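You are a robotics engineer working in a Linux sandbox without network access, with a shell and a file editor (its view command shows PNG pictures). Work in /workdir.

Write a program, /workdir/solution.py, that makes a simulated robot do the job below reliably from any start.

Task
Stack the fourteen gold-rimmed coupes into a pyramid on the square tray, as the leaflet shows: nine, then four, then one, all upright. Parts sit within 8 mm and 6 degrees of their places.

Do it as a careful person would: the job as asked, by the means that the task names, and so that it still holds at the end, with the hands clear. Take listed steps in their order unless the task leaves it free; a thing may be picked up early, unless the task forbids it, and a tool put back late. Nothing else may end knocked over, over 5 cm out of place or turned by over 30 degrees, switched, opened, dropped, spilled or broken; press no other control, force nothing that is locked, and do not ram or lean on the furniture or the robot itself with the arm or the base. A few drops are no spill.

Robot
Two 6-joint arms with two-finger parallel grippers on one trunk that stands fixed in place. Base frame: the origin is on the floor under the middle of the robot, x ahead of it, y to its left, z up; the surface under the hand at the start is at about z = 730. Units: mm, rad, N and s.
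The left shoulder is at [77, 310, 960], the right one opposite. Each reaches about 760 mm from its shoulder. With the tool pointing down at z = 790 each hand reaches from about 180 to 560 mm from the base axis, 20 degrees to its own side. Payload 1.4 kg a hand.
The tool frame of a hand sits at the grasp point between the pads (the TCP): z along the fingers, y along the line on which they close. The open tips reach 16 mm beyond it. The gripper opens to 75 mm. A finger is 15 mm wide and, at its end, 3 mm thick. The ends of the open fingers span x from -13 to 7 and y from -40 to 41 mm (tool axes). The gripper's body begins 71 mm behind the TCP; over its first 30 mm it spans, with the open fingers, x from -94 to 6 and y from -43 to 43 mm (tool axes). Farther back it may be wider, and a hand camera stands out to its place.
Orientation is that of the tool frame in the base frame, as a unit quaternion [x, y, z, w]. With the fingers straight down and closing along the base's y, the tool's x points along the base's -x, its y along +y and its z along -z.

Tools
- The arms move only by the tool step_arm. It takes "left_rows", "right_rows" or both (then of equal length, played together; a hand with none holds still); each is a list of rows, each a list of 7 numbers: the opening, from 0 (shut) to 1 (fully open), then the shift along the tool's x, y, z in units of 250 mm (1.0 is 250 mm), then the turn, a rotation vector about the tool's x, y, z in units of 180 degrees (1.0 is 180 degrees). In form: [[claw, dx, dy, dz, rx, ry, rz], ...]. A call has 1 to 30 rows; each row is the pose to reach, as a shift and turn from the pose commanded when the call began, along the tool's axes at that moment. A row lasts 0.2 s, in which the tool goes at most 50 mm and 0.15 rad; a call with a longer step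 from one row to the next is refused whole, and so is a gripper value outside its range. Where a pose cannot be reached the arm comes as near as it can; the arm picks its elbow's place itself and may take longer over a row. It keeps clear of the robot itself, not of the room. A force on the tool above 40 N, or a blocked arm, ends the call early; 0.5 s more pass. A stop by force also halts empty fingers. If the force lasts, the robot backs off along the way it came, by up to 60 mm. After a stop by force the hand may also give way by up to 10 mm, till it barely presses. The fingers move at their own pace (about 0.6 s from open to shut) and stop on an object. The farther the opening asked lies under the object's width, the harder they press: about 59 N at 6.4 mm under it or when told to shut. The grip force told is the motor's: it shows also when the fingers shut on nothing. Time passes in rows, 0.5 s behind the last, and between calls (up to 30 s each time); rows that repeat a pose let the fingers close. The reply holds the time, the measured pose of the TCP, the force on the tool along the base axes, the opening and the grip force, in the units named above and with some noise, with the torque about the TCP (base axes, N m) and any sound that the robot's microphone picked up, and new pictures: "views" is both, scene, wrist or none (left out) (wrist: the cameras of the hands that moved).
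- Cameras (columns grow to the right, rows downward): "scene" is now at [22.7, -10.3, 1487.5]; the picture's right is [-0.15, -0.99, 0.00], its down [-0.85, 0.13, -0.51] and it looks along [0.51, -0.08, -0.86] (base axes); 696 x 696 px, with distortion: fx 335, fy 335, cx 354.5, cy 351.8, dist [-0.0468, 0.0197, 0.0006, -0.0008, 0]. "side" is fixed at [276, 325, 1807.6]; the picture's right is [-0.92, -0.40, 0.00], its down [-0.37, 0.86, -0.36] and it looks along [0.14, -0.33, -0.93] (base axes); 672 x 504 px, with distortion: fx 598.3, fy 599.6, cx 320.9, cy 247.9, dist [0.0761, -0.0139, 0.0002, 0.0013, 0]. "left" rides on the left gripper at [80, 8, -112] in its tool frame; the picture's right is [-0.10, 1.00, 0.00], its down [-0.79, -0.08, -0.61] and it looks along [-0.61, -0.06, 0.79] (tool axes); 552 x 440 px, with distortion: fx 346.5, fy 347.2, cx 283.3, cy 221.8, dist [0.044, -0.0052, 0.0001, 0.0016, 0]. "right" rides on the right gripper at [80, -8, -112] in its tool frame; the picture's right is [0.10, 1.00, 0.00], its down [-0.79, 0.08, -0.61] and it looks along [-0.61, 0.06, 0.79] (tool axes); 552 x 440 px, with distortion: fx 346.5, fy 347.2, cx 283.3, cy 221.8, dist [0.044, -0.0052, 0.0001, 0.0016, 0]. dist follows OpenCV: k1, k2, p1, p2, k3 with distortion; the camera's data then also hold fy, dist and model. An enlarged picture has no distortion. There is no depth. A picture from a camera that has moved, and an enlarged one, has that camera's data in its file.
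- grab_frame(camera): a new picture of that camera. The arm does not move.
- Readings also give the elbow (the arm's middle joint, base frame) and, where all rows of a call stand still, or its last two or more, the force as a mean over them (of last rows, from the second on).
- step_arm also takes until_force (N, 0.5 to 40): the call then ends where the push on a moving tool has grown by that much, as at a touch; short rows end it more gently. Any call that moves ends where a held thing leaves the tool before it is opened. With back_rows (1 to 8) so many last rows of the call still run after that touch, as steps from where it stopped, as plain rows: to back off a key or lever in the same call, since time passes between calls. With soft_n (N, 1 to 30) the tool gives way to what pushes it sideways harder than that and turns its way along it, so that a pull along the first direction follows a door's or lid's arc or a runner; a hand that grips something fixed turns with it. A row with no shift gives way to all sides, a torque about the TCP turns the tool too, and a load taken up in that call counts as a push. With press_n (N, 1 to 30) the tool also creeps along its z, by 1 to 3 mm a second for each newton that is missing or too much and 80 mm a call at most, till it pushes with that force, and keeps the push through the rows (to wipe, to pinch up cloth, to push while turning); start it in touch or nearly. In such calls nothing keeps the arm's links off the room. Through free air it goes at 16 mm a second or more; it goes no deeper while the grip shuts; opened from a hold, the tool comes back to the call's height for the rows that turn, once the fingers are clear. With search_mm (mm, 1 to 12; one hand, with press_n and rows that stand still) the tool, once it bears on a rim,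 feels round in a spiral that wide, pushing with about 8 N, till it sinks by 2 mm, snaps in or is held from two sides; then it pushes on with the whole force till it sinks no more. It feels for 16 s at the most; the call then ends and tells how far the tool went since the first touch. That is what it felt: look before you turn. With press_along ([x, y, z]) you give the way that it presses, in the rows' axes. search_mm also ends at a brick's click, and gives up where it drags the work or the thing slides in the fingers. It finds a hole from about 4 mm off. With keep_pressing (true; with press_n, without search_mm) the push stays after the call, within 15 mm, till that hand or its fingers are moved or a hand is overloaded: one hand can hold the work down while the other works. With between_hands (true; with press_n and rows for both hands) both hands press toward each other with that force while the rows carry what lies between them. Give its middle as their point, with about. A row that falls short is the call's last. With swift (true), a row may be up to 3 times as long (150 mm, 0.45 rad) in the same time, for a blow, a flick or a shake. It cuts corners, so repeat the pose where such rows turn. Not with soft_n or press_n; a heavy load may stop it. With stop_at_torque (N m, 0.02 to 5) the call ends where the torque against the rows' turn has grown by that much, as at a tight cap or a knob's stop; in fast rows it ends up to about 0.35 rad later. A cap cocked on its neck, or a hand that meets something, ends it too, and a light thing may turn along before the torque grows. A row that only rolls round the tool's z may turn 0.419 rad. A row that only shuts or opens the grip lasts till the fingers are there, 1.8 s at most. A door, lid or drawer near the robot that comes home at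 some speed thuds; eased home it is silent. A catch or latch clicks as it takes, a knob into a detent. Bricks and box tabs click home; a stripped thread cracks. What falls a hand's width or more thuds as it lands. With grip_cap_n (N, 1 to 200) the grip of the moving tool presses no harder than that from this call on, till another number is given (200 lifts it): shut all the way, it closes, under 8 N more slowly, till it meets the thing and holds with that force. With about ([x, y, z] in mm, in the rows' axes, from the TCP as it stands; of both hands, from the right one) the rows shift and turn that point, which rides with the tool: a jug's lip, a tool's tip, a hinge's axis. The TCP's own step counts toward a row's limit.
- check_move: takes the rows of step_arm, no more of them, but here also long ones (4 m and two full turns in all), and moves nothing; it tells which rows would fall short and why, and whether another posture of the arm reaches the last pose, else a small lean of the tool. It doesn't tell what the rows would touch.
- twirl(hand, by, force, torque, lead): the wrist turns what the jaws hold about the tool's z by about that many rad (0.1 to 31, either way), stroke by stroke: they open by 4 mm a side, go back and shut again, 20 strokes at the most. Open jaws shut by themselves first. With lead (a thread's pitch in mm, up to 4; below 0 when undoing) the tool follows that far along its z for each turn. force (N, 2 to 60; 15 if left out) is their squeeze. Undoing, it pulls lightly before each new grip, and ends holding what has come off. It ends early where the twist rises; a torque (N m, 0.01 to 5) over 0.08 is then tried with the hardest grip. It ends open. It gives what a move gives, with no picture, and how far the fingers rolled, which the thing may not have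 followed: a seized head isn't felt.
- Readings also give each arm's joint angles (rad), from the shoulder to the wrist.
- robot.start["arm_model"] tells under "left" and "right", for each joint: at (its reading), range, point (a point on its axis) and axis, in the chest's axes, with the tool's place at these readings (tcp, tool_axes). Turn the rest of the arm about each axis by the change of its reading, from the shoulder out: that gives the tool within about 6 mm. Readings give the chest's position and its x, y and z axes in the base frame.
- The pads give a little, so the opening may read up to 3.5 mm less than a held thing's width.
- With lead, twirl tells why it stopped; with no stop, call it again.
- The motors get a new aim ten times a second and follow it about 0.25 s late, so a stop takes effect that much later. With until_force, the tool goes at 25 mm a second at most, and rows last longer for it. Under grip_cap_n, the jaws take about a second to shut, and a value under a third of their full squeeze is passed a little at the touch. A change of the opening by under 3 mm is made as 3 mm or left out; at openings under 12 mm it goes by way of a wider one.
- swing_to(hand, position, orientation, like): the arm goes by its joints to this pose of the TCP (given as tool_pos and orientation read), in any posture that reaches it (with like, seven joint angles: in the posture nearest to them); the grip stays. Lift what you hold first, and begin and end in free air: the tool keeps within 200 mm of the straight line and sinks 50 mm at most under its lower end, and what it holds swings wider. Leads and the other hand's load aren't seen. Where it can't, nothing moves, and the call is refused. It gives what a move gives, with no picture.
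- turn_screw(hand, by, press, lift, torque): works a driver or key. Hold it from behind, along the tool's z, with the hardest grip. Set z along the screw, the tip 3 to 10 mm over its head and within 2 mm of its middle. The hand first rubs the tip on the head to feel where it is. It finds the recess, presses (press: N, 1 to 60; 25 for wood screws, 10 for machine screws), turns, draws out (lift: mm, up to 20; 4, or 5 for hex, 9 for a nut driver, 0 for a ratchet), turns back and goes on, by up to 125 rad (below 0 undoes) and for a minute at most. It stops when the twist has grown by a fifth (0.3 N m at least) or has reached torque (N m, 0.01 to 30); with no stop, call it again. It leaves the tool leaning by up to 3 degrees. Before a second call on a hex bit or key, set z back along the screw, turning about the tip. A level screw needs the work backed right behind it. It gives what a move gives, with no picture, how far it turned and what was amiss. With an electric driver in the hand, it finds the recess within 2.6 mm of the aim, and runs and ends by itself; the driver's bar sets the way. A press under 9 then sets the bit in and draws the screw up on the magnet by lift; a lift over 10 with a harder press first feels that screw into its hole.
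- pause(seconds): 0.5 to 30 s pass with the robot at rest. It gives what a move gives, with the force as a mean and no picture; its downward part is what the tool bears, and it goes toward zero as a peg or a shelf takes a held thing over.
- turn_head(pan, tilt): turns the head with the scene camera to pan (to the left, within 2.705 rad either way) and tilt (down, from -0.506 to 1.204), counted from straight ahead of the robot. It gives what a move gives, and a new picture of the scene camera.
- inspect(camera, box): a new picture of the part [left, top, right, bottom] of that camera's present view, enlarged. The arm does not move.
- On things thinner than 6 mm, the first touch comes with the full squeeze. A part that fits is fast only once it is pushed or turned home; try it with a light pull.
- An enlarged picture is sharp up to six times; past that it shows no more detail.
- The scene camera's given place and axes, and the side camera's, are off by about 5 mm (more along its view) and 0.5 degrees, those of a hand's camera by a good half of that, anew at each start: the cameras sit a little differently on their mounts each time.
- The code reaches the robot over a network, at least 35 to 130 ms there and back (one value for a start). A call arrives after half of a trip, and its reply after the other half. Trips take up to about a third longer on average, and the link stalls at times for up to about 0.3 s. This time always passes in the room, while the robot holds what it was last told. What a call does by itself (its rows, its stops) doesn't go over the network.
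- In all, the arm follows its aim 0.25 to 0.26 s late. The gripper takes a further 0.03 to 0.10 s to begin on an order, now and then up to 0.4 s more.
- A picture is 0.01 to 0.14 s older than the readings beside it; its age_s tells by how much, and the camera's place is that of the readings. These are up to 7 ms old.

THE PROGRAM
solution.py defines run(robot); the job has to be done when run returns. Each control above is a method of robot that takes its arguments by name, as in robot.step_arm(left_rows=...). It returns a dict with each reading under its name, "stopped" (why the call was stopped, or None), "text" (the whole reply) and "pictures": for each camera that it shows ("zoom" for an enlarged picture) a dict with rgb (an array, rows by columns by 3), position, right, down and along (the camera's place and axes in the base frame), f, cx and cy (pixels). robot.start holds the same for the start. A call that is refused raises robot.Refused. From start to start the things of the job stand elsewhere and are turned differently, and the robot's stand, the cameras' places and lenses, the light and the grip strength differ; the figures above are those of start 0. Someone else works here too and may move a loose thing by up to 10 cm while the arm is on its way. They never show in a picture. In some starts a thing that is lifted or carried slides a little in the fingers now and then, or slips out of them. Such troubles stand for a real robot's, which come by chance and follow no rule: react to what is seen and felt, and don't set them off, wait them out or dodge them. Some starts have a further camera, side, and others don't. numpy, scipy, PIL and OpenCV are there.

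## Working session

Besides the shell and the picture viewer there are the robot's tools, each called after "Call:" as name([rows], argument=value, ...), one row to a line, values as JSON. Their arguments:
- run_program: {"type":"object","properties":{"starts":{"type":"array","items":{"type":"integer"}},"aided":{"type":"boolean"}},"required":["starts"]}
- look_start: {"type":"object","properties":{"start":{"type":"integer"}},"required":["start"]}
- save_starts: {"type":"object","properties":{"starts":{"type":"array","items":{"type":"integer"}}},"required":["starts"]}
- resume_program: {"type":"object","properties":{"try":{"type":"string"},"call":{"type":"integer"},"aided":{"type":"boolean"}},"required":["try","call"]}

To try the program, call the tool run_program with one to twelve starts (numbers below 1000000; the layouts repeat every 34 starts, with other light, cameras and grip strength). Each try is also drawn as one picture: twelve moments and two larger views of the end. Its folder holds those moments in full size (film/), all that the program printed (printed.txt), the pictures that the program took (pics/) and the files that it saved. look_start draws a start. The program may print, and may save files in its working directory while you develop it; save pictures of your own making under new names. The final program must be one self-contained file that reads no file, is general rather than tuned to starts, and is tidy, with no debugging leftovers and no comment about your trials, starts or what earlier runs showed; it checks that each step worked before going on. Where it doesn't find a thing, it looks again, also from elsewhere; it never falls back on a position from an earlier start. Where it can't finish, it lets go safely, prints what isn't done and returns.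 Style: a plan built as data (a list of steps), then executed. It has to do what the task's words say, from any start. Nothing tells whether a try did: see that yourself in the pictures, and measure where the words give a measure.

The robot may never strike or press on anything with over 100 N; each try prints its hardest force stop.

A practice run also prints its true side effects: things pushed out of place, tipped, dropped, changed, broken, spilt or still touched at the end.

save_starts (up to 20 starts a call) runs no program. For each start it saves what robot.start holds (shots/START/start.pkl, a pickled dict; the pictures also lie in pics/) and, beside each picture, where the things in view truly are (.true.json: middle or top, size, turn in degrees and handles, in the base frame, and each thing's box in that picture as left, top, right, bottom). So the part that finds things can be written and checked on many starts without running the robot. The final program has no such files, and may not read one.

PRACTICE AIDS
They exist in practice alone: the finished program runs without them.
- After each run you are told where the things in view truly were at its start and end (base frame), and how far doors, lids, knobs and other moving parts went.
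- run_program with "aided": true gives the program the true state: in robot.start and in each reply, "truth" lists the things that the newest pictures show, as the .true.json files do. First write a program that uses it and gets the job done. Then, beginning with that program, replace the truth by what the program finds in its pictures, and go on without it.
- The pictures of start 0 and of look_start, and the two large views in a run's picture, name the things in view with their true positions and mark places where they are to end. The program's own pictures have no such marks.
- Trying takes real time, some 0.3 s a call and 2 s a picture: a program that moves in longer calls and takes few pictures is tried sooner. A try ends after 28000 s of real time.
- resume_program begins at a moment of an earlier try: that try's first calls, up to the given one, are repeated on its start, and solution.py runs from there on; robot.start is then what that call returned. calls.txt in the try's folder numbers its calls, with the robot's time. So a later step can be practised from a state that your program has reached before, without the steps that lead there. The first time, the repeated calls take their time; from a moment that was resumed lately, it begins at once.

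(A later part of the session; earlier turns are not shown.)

Call:
run_program(starts=[82,83,84,85,86,87,88,89,90,91,92,93])

```text
start 82: the program ran to its end; ended at 643 s after 362 calls; force stops 0; side effects: none; picture: runs/040_start82/film.png
truly, at the start (base frame, mm): square drip tray middle [443.0, -19.0, 737.0], turned -84.0 degrees; gold-rimmed coupe middle [348.0, 160.0, 774.0], turned -84.0 degrees; gold-rimmed coupe middle [437.0, 191.0, 774.0], turned -88.0 degrees; gold-rimmed coupe middle [574.0, 171.0, 774.0], turned -91.0 degrees; gold-rimmed coupe middle [350.0, 244.0, 774.0], turned -87.0 degrees; gold-rimmed coupe middle [440.0, 278.0, 774.0], turned -97.0 degrees; gold-rimmed coupe middle [541.0, 285.0, 774.0], turned -103.0 degrees; gold-rimmed coupe middle [542.0, 388.0, 774.0], turned -74.0 degrees; gold-rimmed coupe middle [320.0, -209.0, 774.0], turned -96.0 degrees; gold-rimmed coupe middle [454.0, -200.0, 774.0], turned -90.0 degrees; gold-rimmed coupe middle [542.0, -206.0, 774.0], turned -84.0 degrees; gold-rimmed coupe middle [320.0, -320.0, 774.0], turned -106.0 degrees; gold-rimmed coupe middle [443.0, -289.0, 774.0], turned -87.0 degrees; gold-rimmed coupe middle [572.0, -310.0, 774.0], turned -86.0 degrees; gold-rimmed coupe middle [442.0, -406.0, 774.0], turned -66.0 degrees; riser tube middle [520.0, -640.0, 825.0], turned -90.0 degrees
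truly, at the end (base frame, mm): square drip tray middle [443.0, -19.0, 737.0], turned -84.0 degrees; gold-rimmed coupe middle [443.0, -18.0, 779.0], turned -46.0 degrees; gold-rimmed coupe middle [503.0, 55.0, 779.0], turned -146.0 degrees; gold-rimmed coupe middle [368.0, 42.0, 779.0], turned -117.0 degrees; gold-rimmed coupe middle [436.0, 48.0, 779.0], turned -113.0 degrees; gold-rimmed coupe middle [376.0, -24.0, 779.0], turned -114.0 degrees; gold-rimmed coupe middle [471.0, 20.0, 867.0], turned -136.0 degrees; gold-rimmed coupe middle [406.0, 10.0, 867.0], turned -101.0 degrees; gold-rimmed coupe middle [510.0, -12.0, 779.0], turned -96.0 degrees; gold-rimmed coupe middle [449.0, -87.0, 779.0], turned -30.0 degrees; gold-rimmed coupe middle [479.0, -51.0, 867.0], turned -32.0 degrees; gold-rimmed coupe middle [517.0, -79.0, 779.0], turned -12.0 degrees; gold-rimmed coupe middle [384.0, -95.0, 779.0], turned -49.0 degrees; gold-rimmed coupe middle [442.0, -20.0, 955.0], turned -47.0 degrees; gold-rimmed coupe middle [412.0, -57.0, 867.0], turned 2.0 degrees; red seal middle [395.0, -680.0, 752.0], turned -90.0 degrees
set a coupe: front row, right: the coupe is not where it was
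The pyramid stands.

start 83: the program ran to its end; ended at 597 s after 322 calls; force stops 0; side effects: none; picture: runs/040_start83/film.png
truly, at the start (base frame, mm): square drip tray middle [466.0, -66.0, 737.0], turned -87.0 degrees; gold-rimmed coupe middle [328.0, 126.0, 774.0], turned -80.0 degrees; gold-rimmed coupe middle [456.0, 131.0, 774.0], turned -93.0 degrees; gold-rimmed coupe middle [555.0, 127.0, 774.0], turned -94.0 degrees; gold-rimmed coupe middle [349.0, 254.0, 774.0], turned -81.0 degrees; gold-rimmed coupe middle [450.0, 214.0, 774.0], turned -87.0 degrees; gold-rimmed coupe middle [540.0, 242.0, 774.0], turned -97.0 degrees; gold-rimmed coupe middle [442.0, 347.0, 774.0], turned -90.0 degrees; gold-rimmed coupe middle [318.0, -265.0, 774.0], turned -82.0 degrees; gold-rimmed coupe middle [410.0, -267.0, 774.0], turned -85.0 degrees; gold-rimmed coupe middle [510.0, -246.0, 774.0], turned -99.0 degrees; gold-rimmed coupe middle [328.0, -362.0, 774.0], turned -69.0 degrees; gold-rimmed coupe middle [428.0, -355.0, 774.0], turned -93.0 degrees; gold-rimmed coupe middle [575.0, -383.0, 774.0], turned -60.0 degrees; gold-rimmed coupe middle [453.0, -446.0, 774.0], turned -68.0 degrees; leaflet middle [719.0, 5.0, 863.0], turned -86.0 degrees
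truly, at the end (base frame, mm): square drip tray middle [466.0, -66.0, 737.0], turned -87.0 degrees; gold-rimmed coupe middle [464.0, -66.0, 779.0], turned -71.0 degrees; gold-rimmed coupe middle [531.0, 6.0, 779.0], turned -103.0 degrees; gold-rimmed coupe middle [462.0, 2.0, 779.0], turned -116.0 degrees; gold-rimmed coupe middle [399.0, -70.0, 779.0], turned -96.0 degrees; gold-rimmed coupe middle [393.0, 0.0, 779.0], turned -116.0 degrees; gold-rimmed coupe middle [497.0, -28.0, 867.0], turned -130.0 degrees; gold-rimmed coupe middle [431.0, -36.0, 867.0], turned -118.0 degrees; gold-rimmed coupe middle [470.0, -133.0, 779.0], turned -4.0 degrees; gold-rimmed coupe middle [536.0, -130.0, 779.0], turned -33.0 degrees; gold-rimmed coupe middle [534.0, -61.0, 779.0], turned -79.0 degrees; gold-rimmed coupe middle [403.0, -137.0, 779.0], turned -9.0 degrees; gold-rimmed coupe middle [502.0, -98.0, 867.0], turned -21.0 degrees; gold-rimmed coupe middle [466.0, -66.0, 955.0], turned -20.0 degrees; gold-rimmed coupe middle [433.0, -102.0, 867.0], turned 2.0 degrees; red seal middle [395.0, -730.0, 752.0], turned -90.0 degrees
The pyramid stands.

start 84: the program ran to its end; ended at 616 s after 340 calls; force stops 0; side effects: none; picture: runs/040_start84/film.png
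truly, at the start (base frame, mm): square drip tray middle [457.0, -51.0, 737.0], turned -90.0 degrees; gold-rimmed coupe middle [326.0, 130.0, 774.0], turned -107.0 degrees; gold-rimmed coupe middle [427.0, 126.0, 774.0], turned -78.0 degrees; gold-rimmed coupe middle [558.0, 128.0, 774.0], turned -78.0 degrees; gold-rimmed coupe middle [348.0, 227.0, 774.0], turned -87.0 degrees; gold-rimmed coupe middle [453.0, 226.0, 774.0], turned -91.0 degrees; gold-rimmed coupe middle [620.0, 223.0, 774.0], turned -103.0 degrees; gold-rimmed coupe middle [509.0, 318.0, 774.0], turned -70.0 degrees; gold-rimmed coupe middle [308.0, -259.0, 774.0], turned -106.0 degrees; gold-rimmed coupe middle [403.0, -253.0, 774.0], turned -89.0 degrees; gold-rimmed coupe middle [537.0, -255.0, 774.0], turned -72.0 degrees; gold-rimmed coupe middle [307.0, -359.0, 774.0], turned -84.0 degrees; gold-rimmed coupe middle [400.0, -353.0, 774.0], turned -108.0 degrees; gold-rimmed coupe middle [528.0, -380.0, 774.0], turned -66.0 degrees; gold-rimmed coupe middle [360.0, -469.0, 774.0], turned -98.0 degrees; red seal middle [395.0, -730.0, 752.0], turned -90.0 degrees
truly, at the end (base frame, mm): square drip tray middle [457.0, -51.0, 737.0], turned -90.0 degrees; gold-rimmed coupe middle [457.0, -50.0, 779.0], turned -106.0 degrees; gold-rimmed coupe middle [525.0, 16.0, 779.0], turned -117.0 degrees; gold-rimmed coupe middle [456.0, 18.0, 779.0], turned -106.0 degrees; gold-rimmed coupe middle [389.0, -51.0, 779.0], turned -98.0 degrees; gold-rimmed coupe middle [390.0, 17.0, 779.0], turned -123.0 degrees; gold-rimmed coupe middle [424.0, -19.0, 867.0], turned -124.0 degrees; gold-rimmed coupe middle [489.0, -16.0, 867.0], turned -110.0 degrees; gold-rimmed coupe middle [524.0, -50.0, 779.0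], turned -110.0 degrees; gold-rimmed coupe middle [390.0, -119.0, 779.0], turned -51.0 degrees; gold-rimmed coupe middle [526.0, -118.0, 779.0], turned -15.0 degrees; gold-rimmed coupe middle [460.0, -119.0, 779.0], turned 3.0 degrees; gold-rimmed coupe middle [424.0, -86.0, 867.0], turned -55.0 degrees; gold-rimmed coupe middle [492.0, -85.0, 867.0], turned 8.0 degrees; gold-rimmed coupe middle [456.0, -51.0, 955.0], turned -43.0 degrees; red seal middle [395.0, -730.0, 752.0], turned -90.0 degrees
The pyramid stands.

start 85: the program ran to its end; ended at 636 s after 339 calls; force stops 0; side effects: none; picture: runs/040_start85/film.png
truly, at the start (base frame, mm): square drip tray middle [483.0, -48.0, 737.0], turned -91.0 degrees; gold-rimmed coupe middle [307.0, 127.0, 774.0], turned -85.0 degrees; gold-rimmed coupe middle [387.0, 122.0, 774.0], turned -88.0 degrees; gold-rimmed coupe middle [547.0, 130.0, 774.0], turned -87.0 degrees; gold-rimmed coupe middle [296.0, 238.0, 774.0], turned -68.0 degrees; gold-rimmed coupe middle [435.0, 205.0, 774.0], turned -84.0 degrees; gold-rimmed coupe middle [572.0, 248.0, 774.0], turned -74.0 degrees; gold-rimmed coupe middle [549.0, 336.0, 774.0], turned -89.0 degrees; gold-rimmed coupe middle [346.0, -230.0, 774.0], turned -84.0 degrees; gold-rimmed coupe middle [437.0, -240.0, 774.0], turned -106.0 degrees; gold-rimmed coupe middle [582.0, -243.0, 774.0], turned -90.0 degrees; gold-rimmed coupe middle [315.0, -326.0, 774.0], turned -80.0 degrees; gold-rimmed coupe middle [435.0, -330.0, 774.0], turned -91.0 degrees; gold-rimmed coupe middle [581.0, -375.0, 774.0], turned -78.0 degrees; gold-rimmed coupe middle [315.0, -422.0, 774.0], turned -100.0 degrees; riser tube middle [519.0, -690.0, 825.0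], turned -90.0 degrees
truly, at the end (base frame, mm): square drip tray middle [483.0, -48.0, 737.0], turned -91.0 degrees; gold-rimmed coupe middle [482.0, -46.0, 779.0], turned -71.0 degrees; gold-rimmed coupe middle [416.0, -46.0, 779.0], turned -85.0 degrees; gold-rimmed coupe middle [551.0, 18.0, 779.0], turned -126.0 degrees; gold-rimmed coupe middle [484.0, 22.0, 779.0], turned -66.0 degrees; gold-rimmed coupe middle [416.0, 23.0, 779.0], turned -115.0 degrees; gold-rimmed coupe middle [516.0, -15.0, 867.0], turned -123.0 degrees; gold-rimmed coupe middle [450.0, -15.0, 867.0], turned -121.0 degrees; gold-rimmed coupe middle [550.0, -50.0, 779.0], turned -71.0 degrees; gold-rimmed coupe middle [481.0, -115.0, 779.0], turned -62.0 degrees; gold-rimmed coupe middle [516.0, -82.0, 867.0], turned -32.0 degrees; gold-rimmed coupe middle [549.0, -118.0, 779.0], turned 18.0 degrees; gold-rimmed coupe middle [449.0, -82.0, 867.0], turned -42.0 degrees; gold-rimmed coupe middle [481.0, -49.0, 955.0], turned -39.0 degrees; gold-rimmed coupe middle [414.0, -114.0, 779.0], turned -20.0 degrees; red seal middle [395.0, -730.0, 752.0], turned -90.0 degrees
The pyramid stands.

start 86: the program ran to its end; ended at 643 s after 360 calls; force stops 0; side effects: none; picture: runs/040_start86/film.png
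truly, at the start (base frame, mm): square drip tray middle [497.0, -70.0, 737.0], turned -88.0 degrees; gold-rimmed coupe middle [391.0, 135.0, 774.0], turned -90.0 degrees; gold-rimmed coupe middle [496.0, 116.0, 774.0], turned -101.0 degrees; gold-rimmed coupe middle [583.0, 137.0, 774.0], turned -86.0 degrees; gold-rimmed coupe middle [373.0, 236.0, 774.0], turned -83.0 degrees; gold-rimmed coupe middle [479.0, 222.0, 774.0], turned -62.0 degrees; gold-rimmed coupe middle [688.0, 205.0, 774.0], turned -58.0 degrees; gold-rimmed coupe middle [530.0, 342.0, 774.0], turned -101.0 degrees; gold-rimmed coupe middle [370.0, -257.0, 774.0], turned -106.0 degrees; gold-rimmed coupe middle [494.0, -268.0, 774.0], turned -101.0 degrees; gold-rimmed coupe middle [585.0, -269.0, 774.0], turned -91.0 degrees; gold-rimmed coupe middle [367.0, -361.0, 774.0], turned -71.0 degrees; gold-rimmed coupe middle [477.0, -362.0, 774.0], turned -84.0 degrees; gold-rimmed coupe middle [631.0, -377.0, 774.0], turned -99.0 degrees; gold-rimmed coupe middle [566.0, -467.0, 774.0], turned -78.0 degrees; red seal middle [445.0, -730.0, 752.0], turned -90.0 degrees
truly, at the end (base frame, mm): square drip tray middle [497.0, -70.0, 737.0], turned -88.0 degrees; gold-rimmed coupe middle [496.0, -71.0, 779.0], turned -85.0 degrees; gold-rimmed coupe middle [561.0, -3.0, 779.0], turned -161.0 degrees; gold-rimmed coupe middle [494.0, -3.0, 779.0], turned -113.0 degrees; gold-rimmed coupe middle [428.0, -4.0, 779.0], turned -114.0 degrees; gold-rimmed coupe middle [429.0, -71.0, 779.0], turned -75.0 degrees; gold-rimmed coupe middle [462.0, -39.0, 867.0], turned -74.0 degrees; gold-rimmed coupe middle [528.0, -35.0, 867.0], turned -141.0 degrees; gold-rimmed coupe middle [500.0, -135.0, 779.0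], turned -67.0 degrees; gold-rimmed coupe middle [565.0, -69.0, 779.0], turned -71.0 degrees; gold-rimmed coupe middle [567.0, -134.0, 779.0], turned -28.0 degrees; gold-rimmed coupe middle [532.0, -102.0, 867.0], turned -4.0 degrees; gold-rimmed coupe middle [433.0, -141.0, 779.0], turned -28.0 degrees; gold-rimmed coupe middle [463.0, -106.0, 867.0], turned -44.0 degrees; gold-rimmed coupe middle [496.0, -70.0, 955.0], turned -31.0 degrees; red seal middle [445.0, -730.0, 752.0], turned -90.0 degrees
The pyramid stands.

start 87: the program ran to its end; ended at 615 s after 331 calls; force stops 0; side effects: none; picture: runs/040_start87/film.png
truly, at the start (base frame, mm): square drip tray middle [421.0, -24.0, 737.0], turned -81.0 degrees; gold-rimmed coupe middle [291.0, 166.0, 774.0], turned -75.0 degrees; gold-rimmed coupe middle [405.0, 185.0, 774.0], turned -93.0 degrees; gold-rimmed coupe middle [529.0, 168.0, 774.0], turned -79.0 degrees; gold-rimmed coupe middle [264.0, 256.0, 774.0], turned -82.0 degrees; gold-rimmed coupe middle [368.0, 275.0, 774.0], turned -99.0 degrees; gold-rimmed coupe middle [499.0, 302.0, 774.0], turned -85.0 degrees; gold-rimmed coupe middle [255.0, 361.0, 774.0], turned -109.0 degrees; gold-rimmed coupe middle [245.0, -215.0, 774.0], turned -106.0 degrees; gold-rimmed coupe middle [351.0, -217.0, 774.0], turned -91.0 degrees; gold-rimmed coupe middle [506.0, -213.0, 774.0], turned -96.0 degrees; gold-rimmed coupe middle [246.0, -329.0, 774.0], turned -95.0 degrees; gold-rimmed coupe middle [361.0, -296.0, 774.0], turned -91.0 degrees; gold-rimmed coupe middle [539.0, -314.0, 774.0], turned -71.0 degrees; gold-rimmed coupe middle [458.0, -430.0, 774.0], turned -123.0 degrees; leaflet middle [711.0, 33.0, 863.0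], turned -93.0 degrees
truly, at the end (base frame, mm): square drip tray middle [421.0, -24.0, 737.0], turned -81.0 degrees; gold-rimmed coupe middle [476.0, 55.0, 779.0], turned -85.0 degrees; gold-rimmed coupe middle [354.0, -33.0, 779.0], turned -93.0 degrees; gold-rimmed coupe middle [448.0, 14.0, 867.0], turned -99.0 degrees; gold-rimmed coupe middle [421.0, -23.0, 779.0], turned -42.0 degrees; gold-rimmed coupe middle [342.0, 34.0, 779.0], turned -128.0 degrees; gold-rimmed coupe middle [381.0, 4.0, 867.0], turned -101.0 degrees; gold-rimmed coupe middle [407.0, 45.0, 779.0], turned 142.0 degrees; gold-rimmed coupe middle [489.0, -12.0, 779.0], turned -139.0 degrees; gold-rimmed coupe middle [432.0, -90.0, 779.0], turned 1.0 degrees; gold-rimmed coupe middle [460.0, -51.0, 867.0], turned -33.0 degrees; gold-rimmed coupe middle [499.0, -81.0, 779.0], turned 56.0 degrees; gold-rimmed coupe middle [368.0, -100.0, 779.0], turned -43.0 degrees; gold-rimmed coupe middle [393.0, -63.0, 867.0], turned -17.0 degrees; gold-rimmed coupe middle [420.0, -23.0, 955.0], turned -68.0 degrees; riser tube middle [470.0, -640.0, 825.0], turned -90.0 degrees
The pyramid stands.

start 88: the program ran to its end; ended at 644 s after 350 calls; force stops 0; side effects: none; picture: runs/040_start88/film.png
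truly, at the start (base frame, mm): square drip tray middle [491.0, -69.0, 737.0], turned -95.0 degrees; gold-rimmed coupe middle [364.0, 131.0, 774.0], turned -88.0 degrees; gold-rimmed coupe middle [488.0, 114.0, 774.0], turned -92.0 degrees; gold-rimmed coupe middle [626.0, 129.0, 774.0], turned -75.0 degrees; gold-rimmed coupe middle [367.0, 228.0, 774.0], turned -75.0 degrees; gold-rimmed coupe middle [487.0, 207.0, 774.0], turned -71.0 degrees; gold-rimmed coupe middle [664.0, 234.0, 774.0], turned -105.0 degrees; gold-rimmed coupe middle [386.0, 340.0, 774.0], turned -89.0 degrees; gold-rimmed coupe middle [382.0, -265.0, 774.0], turned -89.0 degrees; gold-rimmed coupe middle [480.0, -261.0, 774.0], turned -84.0 degrees; gold-rimmed coupe middle [572.0, -270.0, 774.0], turned -92.0 degrees; gold-rimmed coupe middle [386.0, -388.0, 774.0], turned -111.0 degrees; gold-rimmed coupe middle [480.0, -349.0, 774.0], turned -87.0 degrees; gold-rimmed coupe middle [583.0, -357.0, 774.0], turned -81.0 degrees; gold-rimmed coupe middle [470.0, -486.0, 774.0], turned -122.0 degrees; red seal middle [445.0, -730.0, 752.0], turned -90.0 degrees
truly, at the end (base frame, mm): square drip tray middle [491.0, -69.0, 737.0], turned -95.0 degrees; gold-rimmed coupe middle [490.0, -67.0, 779.0], turned -81.0 degrees; gold-rimmed coupe middle [564.0, -8.0, 779.0], turned -166.0 degrees; gold-rimmed coupe middle [429.0, 7.0, 779.0], turned -108.0 degrees; gold-rimmed coupe middle [423.0, -61.0, 779.0], turned -92.0 degrees; gold-rimmed coupe middle [495.0, 1.0, 779.0], turned -111.0 degrees; gold-rimmed coupe middle [528.0, -38.0, 867.0], turned -135.0 degrees; gold-rimmed coupe middle [460.0, -33.0, 867.0], turned -127.0 degrees; gold-rimmed coupe middle [484.0, -136.0, 779.0],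 turned -56.0 degrees; gold-rimmed coupe middle [552.0, -140.0, 779.0], turned -24.0 degrees; gold-rimmed coupe middle [557.0, -74.0, 779.0], turned -71.0 degrees; gold-rimmed coupe middle [453.0, -99.0, 867.0], turned -57.0 degrees; gold-rimmed coupe middle [418.0, -130.0, 779.0], turned -42.0 degrees; gold-rimmed coupe middle [522.0, -105.0, 867.0], turned -15.0 degrees; gold-rimmed coupe middle [490.0, -69.0, 955.0], turned -68.0 degrees; red seal middle [445.0, -730.0, 752.0], turned -90.0 degrees
set a coupe: second layer, front left: the coupe is not where it was
The pyramid stands.

start 89: the program ran to its end; ended at 619 s after 336 calls; force stops 0; side effects: none; picture: runs/040_start89/film.png
truly, at the start (base frame, mm): square drip tray middle [426.0, -17.0, 737.0], turned -97.0 degrees; gold-rimmed coupe middle [286.0, 171.0, 774.0], turned -84.0 degrees; gold-rimmed coupe middle [409.0, 177.0, 774.0], turned -102.0 degrees; gold-rimmed coupe middle [533.0, 164.0, 774.0], turned -85.0 degrees; gold-rimmed coupe middle [297.0, 300.0, 774.0], turned -89.0 degrees; gold-rimmed coupe middle [408.0, 268.0, 774.0], turned -78.0 degrees; gold-rimmed coupe middle [570.0, 284.0, 774.0], turned -103.0 degrees; gold-rimmed coupe middle [534.0, 380.0, 774.0], turned -79.0 degrees; gold-rimmed coupe middle [348.0, -217.0, 774.0], turned -93.0 degrees; gold-rimmed coupe middle [454.0, -214.0, 774.0], turned -91.0 degrees; gold-rimmed coupe middle [536.0, -205.0, 774.0], turned -94.0 degrees; gold-rimmed coupe middle [323.0, -334.0, 774.0], turned -108.0 degrees; gold-rimmed coupe middle [453.0, -314.0, 774.0], turned -97.0 degrees; gold-rimmed coupe middle [540.0, -310.0, 774.0], turned -89.0 degrees; gold-rimmed coupe middle [533.0, -435.0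, 774.0], turned -64.0 degrees; riser tube middle [520.0, -640.0, 825.0], turned -90.0 degrees
truly, at the end (base frame, mm): square drip tray middle [426.0, -17.0, 737.0], turned -97.0 degrees; gold-rimmed coupe middle [501.0, 42.0, 779.0], turned -97.0 degrees; gold-rimmed coupe middle [434.0, 52.0, 779.0], turned -156.0 degrees; gold-rimmed coupe middle [368.0, 59.0, 779.0], turned -123.0 degrees; gold-rimmed coupe middle [424.0, -16.0, 779.0], turned -171.0 degrees; gold-rimmed coupe middle [359.0, -7.0, 779.0], turned -105.0 degrees; gold-rimmed coupe middle [463.0, 12.0, 867.0], turned -137.0 degrees; gold-rimmed coupe middle [395.0, 21.0, 867.0], turned -122.0 degrees; gold-rimmed coupe middle [493.0, -25.0, 779.0], turned -77.0 degrees; gold-rimmed coupe middle [417.0, -85.0, 779.0], turned -66.0 degrees; gold-rimmed coupe middle [452.0, -57.0, 867.0], turned -49.0 degrees; gold-rimmed coupe middle [485.0, -93.0, 779.0], turned -36.0 degrees; gold-rimmed coupe middle [350.0, -76.0, 779.0], turned -59.0 degrees; gold-rimmed coupe middle [388.0, -47.0, 867.0], turned -52.0 degrees; gold-rimmed coupe middle [424.0, -19.0, 955.0], turned -9.0 degrees; red seal middle [395.0, -680.0, 752.0], turned -90.0 degrees
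The pyramid stands.

start 90: the program ran to its end; ended at 646 s after 348 calls; force stops 0; side effects: none; picture: runs/040_start90/film.png
truly, at the start (base frame, mm): square drip tray middle [440.0, -65.0, 737.0], turned -100.0 degrees; gold-rimmed coupe middle [323.0, 128.0, 774.0], turned -79.0 degrees; gold-rimmed coupe middle [425.0, 131.0, 774.0], turned -83.0 degrees; gold-rimmed coupe middle [510.0, 131.0, 774.0], turned -98.0 degrees; gold-rimmed coupe middle [347.0, 266.0, 774.0], turned -97.0 degrees; gold-rimmed coupe middle [444.0, 219.0, 774.0], turned -82.0 degrees; gold-rimmed coupe middle [555.0, 219.0, 774.0], turned -104.0 degrees; gold-rimmed coupe middle [476.0, 324.0, 774.0], turned -92.0 degrees; gold-rimmed coupe middle [328.0, -265.0, 774.0], turned -91.0 degrees; gold-rimmed coupe middle [410.0, -257.0, 774.0], turned -94.0 degrees; gold-rimmed coupe middle [514.0, -272.0, 774.0], turned -90.0 degrees; gold-rimmed coupe middle [336.0, -375.0, 774.0], turned -91.0 degrees; gold-rimmed coupe middle [439.0, -350.0, 774.0], turned -91.0 degrees; gold-rimmed coupe middle [545.0, -352.0, 774.0], turned -84.0 degrees; gold-rimmed coupe middle [521.0, -491.0, 774.0], turned -56.0 degrees; red seal middle [395.0, -730.0, 752.0], turned -90.0 degrees
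truly, at the end (base frame, mm): square drip tray middle [440.0, -65.0, 737.0], turned -100.0 degrees; gold-rimmed coupe middle [450.0, 4.0, 779.0], turned -101.0 degrees; gold-rimmed coupe middle [438.0, -65.0, 779.0], turned -111.0 degrees; gold-rimmed coupe middle [518.0, -10.0, 779.0], turned -147.0 degrees; gold-rimmed coupe middle [374.0, -52.0, 779.0], turned -126.0 degrees; gold-rimmed coupe middle [385.0, 16.0, 779.0], turned -123.0 degrees; gold-rimmed coupe middle [478.0, -37.0, 867.0], turned -134.0 degrees; gold-rimmed coupe middle [412.0, -27.0, 867.0], turned -132.0 degrees; gold-rimmed coupe middle [506.0, -77.0, 779.0], turned -72.0 degrees; gold-rimmed coupe middle [427.0, -132.0, 779.0], turned -67.0 degrees; gold-rimmed coupe middle [494.0, -143.0, 779.0], turned -20.0 degrees; gold-rimmed coupe middle [360.0, -120.0, 779.0], turned -42.0 degrees; gold-rimmed coupe middle [467.0, -103.0, 867.0], turned -30.0 degrees; gold-rimmed coupe middle [400.0, -93.0, 867.0], turned -42.0 degrees; gold-rimmed coupe middle [441.0, -65.0, 955.0], turned -2.0 degrees; red seal middle [395.0, -730.0, 752.0], turned -90.0 degrees
The pyramid stands.

start 91: the program ran to its end; ended at 627 s after 352 calls; force stops 0; side effects: none; picture: runs/040_start91/film.png
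truly, at the start (base frame, mm): square drip tray middle [439.0, -57.0, 737.0], turned -82.0 degrees; gold-rimmed coupe middle [289.0, 136.0, 774.0], turned -81.0 degrees; gold-rimmed coupe middle [402.0, 133.0, 774.0], turned -83.0 degrees; gold-rimmed coupe middle [535.0, 125.0, 774.0], turned -90.0 degrees; gold-rimmed coupe middle [295.0, 230.0, 774.0], turned -83.0 degrees; gold-rimmed coupe middle [414.0, 221.0, 774.0], turned -76.0 degrees; gold-rimmed coupe middle [567.0, 217.0, 774.0], turned -121.0 degrees; gold-rimmed coupe middle [355.0, 339.0, 774.0], turned -101.0 degrees; gold-rimmed coupe middle [343.0, -256.0, 774.0], turned -106.0 degrees; gold-rimmed coupe middle [430.0, -261.0, 774.0], turned -91.0 degrees; gold-rimmed coupe middle [552.0, -250.0, 774.0], turned -100.0 degrees; gold-rimmed coupe middle [303.0, -366.0, 774.0], turned -108.0 degrees; gold-rimmed coupe middle [400.0, -353.0, 774.0], turned -91.0 degrees; gold-rimmed coupe middle [607.0, -377.0, 774.0], turned -114.0 degrees; gold-rimmed coupe middle [448.0, -454.0, 774.0], turned -68.0 degrees; leaflet middle [733.0, -79.0, 863.0], turned -96.0 degrees
truly, at the end (base frame, mm): square drip tray middle [439.0, -57.0, 737.0], turned -82.0 degrees; gold-rimmed coupe middle [495.0, 21.0, 779.0], turned -86.0 degrees; gold-rimmed coupe middle [430.0, 11.0, 779.0], turned -95.0 degrees; gold-rimmed coupe middle [372.0, -66.0, 779.0], turned -89.0 degrees; gold-rimmed coupe middle [438.0, -57.0, 779.0], turned -77.0 degrees; gold-rimmed coupe middle [361.0, 2.0, 779.0], turned -108.0 degrees; gold-rimmed coupe middle [467.0, -17.0, 867.0], turned -149.0 degrees; gold-rimmed coupe middle [399.0, -29.0, 867.0], turned -124.0 degrees; gold-rimmed coupe middle [507.0, -46.0, 779.0],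 turned -86.0 degrees; gold-rimmed coupe middle [449.0, -125.0, 779.0], turned -22.0 degrees; gold-rimmed coupe middle [477.0, -86.0, 867.0], turned -35.0 degrees; gold-rimmed coupe middle [515.0, -114.0, 779.0], turned 6.0 degrees; gold-rimmed coupe middle [382.0, -134.0, 779.0], turned -31.0 degrees; gold-rimmed coupe middle [437.0, -57.0, 955.0], turned -73.0 degrees; gold-rimmed coupe middle [411.0, -96.0, 867.0], turned 6.0 degrees; red seal middle [395.0, -730.0, 752.0], turned -90.0 degrees
The pyramid stands.

start 92: the program ran to its end; ended at 643 s after 347 calls; force stops 0; side effects: none; picture: runs/040_start92/film.png
truly, at the start (base frame, mm): square drip tray middle [398.0, -28.0, 737.0], turned -84.0 degrees; gold-rimmed coupe middle [260.0, 186.0, 774.0], turned -90.0 degrees; gold-rimmed coupe middle [341.0, 152.0, 774.0], turned -90.0 degrees; gold-rimmed coupe middle [452.0, 166.0, 774.0], turned -110.0 degrees; gold-rimmed coupe middle [285.0, 299.0, 774.0], turned -70.0 degrees; gold-rimmed coupe middle [384.0, 285.0, 774.0], turned -89.0 degrees; gold-rimmed coupe middle [521.0, 306.0, 774.0], turned -98.0 degrees; gold-rimmed coupe middle [421.0, 373.0, 774.0], turned -94.0 degrees; gold-rimmed coupe middle [246.0, -218.0, 774.0], turned -87.0 degrees; gold-rimmed coupe middle [400.0, -217.0, 774.0], turned -79.0 degrees; gold-rimmed coupe middle [492.0, -220.0, 774.0], turned -84.0 degrees; gold-rimmed coupe middle [255.0, -319.0, 774.0], turned -95.0 degrees; gold-rimmed coupe middle [384.0, -307.0, 774.0], turned -92.0 degrees; gold-rimmed coupe middle [534.0, -332.0, 774.0], turned -99.0 degrees; gold-rimmed coupe middle [315.0, -415.0, 774.0], turned -117.0 degrees; leaflet middle [666.0, -5.0, 863.0], turned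 -88.0 degrees
truly, at the end (base frame, mm): square drip tray middle [398.0, -28.0, 737.0], turned -84.0 degrees; gold-rimmed coupe middle [458.0, 45.0, 779.0], turned -78.0 degrees; gold-rimmed coupe middle [396.0, -27.0, 779.0], turned -86.0 degrees; gold-rimmed coupe middle [332.0, -36.0, 779.0], turned -110.0 degrees; gold-rimmed coupe middle [390.0, 41.0, 779.0], turned -163.0 degrees; gold-rimmed coupe middle [322.0, 32.0, 779.0], turned -124.0 degrees; gold-rimmed coupe middle [427.0, 10.0, 867.0], turned -137.0 degrees; gold-rimmed coupe middle [360.0, 2.0, 867.0], turned -124.0 degrees; gold-rimmed coupe middle [467.0, -20.0, 779.0], turned -128.0 degrees; gold-rimmed coupe middle [405.0, -97.0, 779.0], turned -20.0 degrees; gold-rimmed coupe middle [436.0, -58.0, 867.0], turned -25.0 degrees; gold-rimmed coupe middle [472.0, -89.0, 779.0], turned 39.0 degrees; gold-rimmed coupe middle [367.0, -67.0, 867.0], turned -42.0 degrees; gold-rimmed coupe middle [399.0, -28.0, 955.0], turned -56.0 degrees; gold-rimmed coupe middle [338.0, -104.0, 779.0], turned -32.0 degrees; riser tube middle [469.0, -640.0, 825.0], turned -90.0 degrees
The pyramid stands.

start 93: the program ran to its end; ended at 630 s after 346 calls; force stops 0; side effects: none; picture: runs/040_start93/film.png
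truly, at the start (base frame, mm): square drip tray middle [448.0, -7.0, 737.0], turned -91.0 degrees; gold-rimmed coupe middle [294.0, 167.0, 774.0], turned -85.0 degrees; gold-rimmed coupe middle [390.0, 163.0, 774.0], turned -82.0 degrees; gold-rimmed coupe middle [530.0, 171.0, 774.0], turned -95.0 degrees; gold-rimmed coupe middle [342.0, 300.0, 774.0], turned -75.0 degrees; gold-rimmed coupe middle [433.0, 269.0, 774.0], turned -79.0 degrees; gold-rimmed coupe middle [628.0, 286.0, 774.0], turned -89.0 degrees; gold-rimmed coupe middle [544.0, 267.0, 774.0], turned -87.0 degrees; gold-rimmed coupe middle [302.0, -214.0, 774.0], turned -98.0 degrees; gold-rimmed coupe middle [421.0, -213.0, 774.0], turned -104.0 degrees; gold-rimmed coupe middle [519.0, -220.0, 774.0], turned -92.0 degrees; gold-rimmed coupe middle [323.0, -349.0, 774.0], turned -65.0 degrees; gold-rimmed coupe middle [415.0, -306.0, 774.0], turned -90.0 degrees; gold-rimmed coupe middle [574.0, -324.0, 774.0], turned -83.0 degrees; gold-rimmed coupe middle [563.0, -426.0, 774.0], turned -113.0 degrees; red seal middle [395.0, -680.0, 752.0], turned -90.0 degrees
truly, at the end (base frame, mm): square drip tray middle [448.0, -7.0, 737.0], turned -91.0 degrees; gold-rimmed coupe middle [519.0, -9.0, 779.0], turned -72.0 degrees; gold-rimmed coupe middle [448.0, 60.0, 779.0], turned -107.0 degrees; gold-rimmed coupe middle [517.0, 60.0, 779.0], turned -139.0 degrees; gold-rimmed coupe middle [381.0, 62.0, 779.0], turned -121.0 degrees; gold-rimmed coupe middle [481.0, 27.0, 867.0], turned -108.0 degrees; gold-rimmed coupe middle [449.0, -9.0, 955.0], turned -126.0 degrees; gold-rimmed coupe middle [415.0, 26.0, 867.0], turned -110.0 degrees; gold-rimmed coupe middle [514.0, -76.0, 779.0], turned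 -77.0 degrees; gold-rimmed coupe middle [445.0, -77.0, 779.0], turned -58.0 degrees; gold-rimmed coupe middle [381.0, -5.0, 779.0], turned -78.0 degrees; gold-rimmed coupe middle [448.0, -8.0, 779.0], turned -36.0 degrees; gold-rimmed coupe middle [378.0, -74.0, 779.0], turned -51.0 degrees; gold-rimmed coupe middle [482.0, -42.0, 867.0], turned -18.0 degrees; gold-rimmed coupe middle [411.0, -42.0, 867.0], turned -57.0 degrees; red seal middle [395.0, -680.0, 752.0], turned -90.0 degrees
The pyramid stands.
```

```bash
cd /workdir && cat dev/truth.py && cmp solution.py dev/final_v8.py && echo same && python3 dev/truth.py <<'EOF'
82 443 -19 -84 | 443 -18 503 55 368 42 436 48 376 -24 510 -12 449 -87 517 -79 384 -95 | 471 20 406 10 479 -51 412 -57 | 442 -20
83 466 -66 -87 | 464 -66 531 6 462 2 399 -70 393 0 470 -133 536 -130 534 -61 403 -137 | 497 -28 431 -36 502 -98 433 -102 | 466 -66
84 457 -51 -90 | 457 -50 525 16 456 18 389 -51 390 17 524 -50 390 -119 526 -118 460 -119 | 424 -19 489 -16 424 -86 492 -85 | 456 -51
85 483 -48 -91 | 482 -46 416 -46 551 18 484 22 416 23 550 -50 481 -115 549 -118 414 -114 | 516 -15 450 -15 516 -82 449 -82 | 481 -49
86 497 -70 -88 | 496 -71 561 -3 494 -3 428 -4 429 -71 500 -135 565 -69 567 -134 433 -141 | 462 -39 528 -35 532 -102 463 -106 | 496 -70
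87 421 -24 -81 | 476 55 354 -33 421 -23 342 34 407 45 489 -12 432 -90 499 -81 368 -100 | 448 14 381 4 460 -51 393 -63 | 420 -23
88 491 -69 -95 | 490 -67 564 -8 429 7 423 -61 495 1 484 -136 552 -140 557 -74 418 -130 | 528 -38 460 -33 453 -99 522 -105 | 490 -69
89 426 -17 -97 | 501 42 434 52 368 59 424 -16 359 -7 493 -25 417 -85 485 -93 350 -76 | 463 12 395 21 452 -57 388 -47 | 424 -19
90 440 -65 -100 | 450 4 438 -65 518 -10 374 -52 385 16 506 -77 427 -132 494 -143 360 -120 | 478 -37 412 -27 467 -103 400 -93 | 441 -65
91 439 -57 -82 | 495 21 430 11 372 -66 438 -57 361 2 507 -46 449 -125 515 -114 382 -134 | 467 -17 399 -29 477 -86 411 -96 | 437 -57
92 398 -28 -84 | 458 45 396 -27 332 -36 390 41 322 32 467 -20 405 -97 472 -89 338 -104 | 427 10 360 2 436 -58 367 -67 | 399 -28
93 448 -7 -91 | 519 -9 448 60 517 60 381 62 514 -76 445 -77 381 -5 448 -8 378 -74 | 481 27 415 26 482 -42 411 -42 | 449 -9
EOF
ls runs | grep ^040; ls runs/040_start93; for d in runs/040_*; do echo "== $d"; cat $d/printed.txt; done
```

```text
import sys,numpy as np
# lines: start trayx trayy yaw | 9 xy pairs | 4 xy pairs | 1 xy pair
for l in sys.stdin:
    if not l.strip(): continue
    h,*L=[np.array(p.split(),float) for p in l.split('|')]
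    a=np.radians(h[3]+90); R=np.array([[np.cos(a),-np.sin(a)],[np.sin(a),np.cos(a)]]); out=[]
    for k,P in enumerate(L):
        g=np.arange(3-k)-(2-k)/2; G=np.array([[i,j] for i in g for j in g])*66@R.T+h[1:3]
        P=P.reshape(-1,2); assert len(P)==len(G),(h[0],k,len(P))
        out.append(np.linalg.norm(G[:,None]-P,axis=2).min(axis=1).max().round(1))
    print(int(h[0]),*out)
same
82 3.5 3.1 1.4
83 5.1 3.3 0.0
84 3.6 2.2 1.0
85 4.4 1.6 2.2
86 2.8 2.9 1.0
87 5.3 2.3 1.4
88 4.9 2.2 1.0
89 3.5 4.2 2.8
90 4.8 2.2 1.0
91 4.5 2.7 2.0
92 3.7 3.2 1.0
93 5.1 4.3 2.2
040_start82
040_start83
040_start84
040_start85
040_start86
040_start87
040_start88
040_start89
040_start90
040_start91
040_start92
040_start93
calls.txt
film
film.png
pics
printed.txt
solution.py
== runs/040_start82
set a coupe: front row, right: the coupe is not where it was
The pyramid stands.
== runs/040_start83
The pyramid stands.
== runs/040_start84
The pyramid stands.
== runs/040_start85
The pyramid stands.
== runs/040_start86
The pyramid stands.
== runs/040_start87
The pyramid stands.
== runs/040_start88
set a coupe: second layer, front left: the coupe is not where it was
The pyramid stands.
== runs/040_start89
The pyramid stands.
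== runs/040_start90
The pyramid stands.
== runs/040_start91
The pyramid stands.
== runs/040_start92
The pyramid stands.
== runs/040_start93
The pyramid stands.
```

View /workdir/runs/040_start93/film.png

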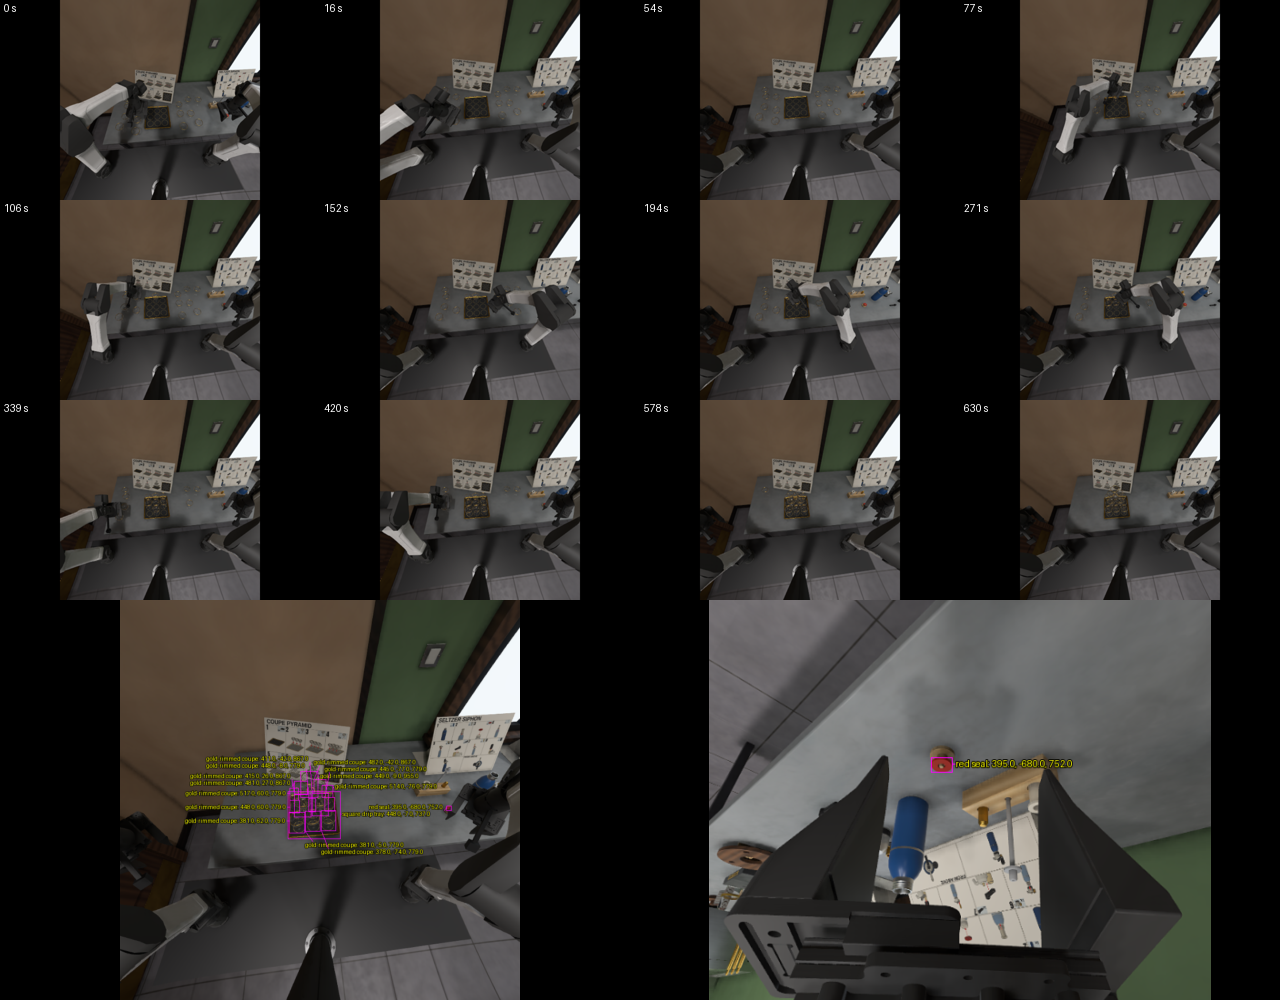

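```bash
cd /workdir && cmp solution.py runs/040_start93/solution.py && echo "identical to the tried file"; python3 -m py_compile solution.py && echo compiles; grep -nEi 'open\(|pickle|imwrite|imread|np\.(load|save)|truth|debug|trial|start [0-9]|earlier run|TODO' solution.py; grep -nE '^(import|from) ' solution.py; grep -n 'print(' solution.py; ls runs/040_start93/pics | tail -8; tail -8 runs/040_start93/calls.txt
```

```text
identical to the tried file
compiles
377:        trials = []
389:            trials.append((score.max(), camera @ pose((0, 0, 0), swing)))
390:        return [camera for _, camera in sorted(trials, key=lambda trial: -trial[0])[:count]]
422:        cell, trials = 2.0, []
428:                trials.append((score.max(), upright(grid.reshape(-1, 3)[score.argmax()], yaw)))
429:        guess = max(trials, key=lambda trial: trial[0])[1]
514:        trials = []
518:            trials.append((score.max(), grid[score.argmax()], heading))
519:        trials.sort(key=lambda trial: -trial[0])
520:        return [(score, rim, heading) for k, (score, rim, heading) in enumerate(trials)
521:                if score > 0.25 and all(norm(rim - other[1]) > 15 for other in trials[:k])]
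532:        edges, trials = view.edges(5), []
538:            trials.append((glass, fit.hits / len(RIM_POINTS), coupe))
539:        glass, share, coupe = max(trials, key=lambda trial: trial[0] + trial[1])
550:            edges, trials = bare * view.edges(size), []
558:                trials.append((score.max(), grid[score.argmax()], heading))
559:            score, spot, heading = max(trials, key=lambda trial: trial[0])
562:    def scan_fallen(self, trials):
564:        for _, rim, heading in sorted(trials, key=lambda trial: -trial[0])[:5]:
638:            self.scan_fallen(lain + [trial for tile in tiles for trial in self.stray_gold(*tile)])
934:            trials = shift + lattice(steps, steps, steps).reshape(-1, 3)
935:            spots = views[0].pixels(apply(seat, FINGER_EDGES[:, 0] + trials[:, None]))
937:            shift = trials[score.argmax()]
966:        trials = []
971:            trials += [(score[k], pose(centres[k], axes)) for k in np.argsort(-score)[:3]]
972:        trials.sort(key=lambda trial: -trial[0])
973:        return [rim for _, rim in trials if abs(self.sight_angle(rim)) > 0.08][:count]
9:import contextlib
10:import itertools
11:from collections import Counter, namedtuple
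13:import cv2
14:import numpy as np
15:from numpy.linalg import inv, norm
16:from scipy.sparse.csgraph import dijkstra
17:from scipy.spatial.transform import Rotation
1526:            print("Not done:", "; ".join(step.name for step in undone))
1532:            print(f"{step.name}: {trouble}")
1533:    print("The pyramid stands.")
386_left.json
386_left.png
387_left.json
387_left.png
388_left.json
388_left.png
393_zoom.json
393_zoom.png
339 616.1 s step_arm
340 617.6 s step_arm
341 619.0 s step_arm
342 620.2 s step_arm
343 621.4 s step_arm
344 623.6 s step_arm
345 629.4 s step_arm
346 629.5 s inspect
```

```bash
cd /workdir && python3 - <<'EOF'
import glob, cv2, numpy as np
T=[]
for s in range(82,94):
    f=sorted(glob.glob(f'runs/040_start{s}/pics/*_zoom.png'))[-1]
    im=cv2.resize(cv2.imread(f),(440,440),interpolation=cv2.INTER_AREA)
    cv2.putText(im,str(s),(8,28),0,0.9,(0,255,255),2); T.append(im)
cv2.imwrite('dev/ends_040.png',np.vstack([np.hstack(T[i:i+4]) for i in (0,4,8)]))
EOF
rm -rf __pycache__
```

```text
(no output)
```

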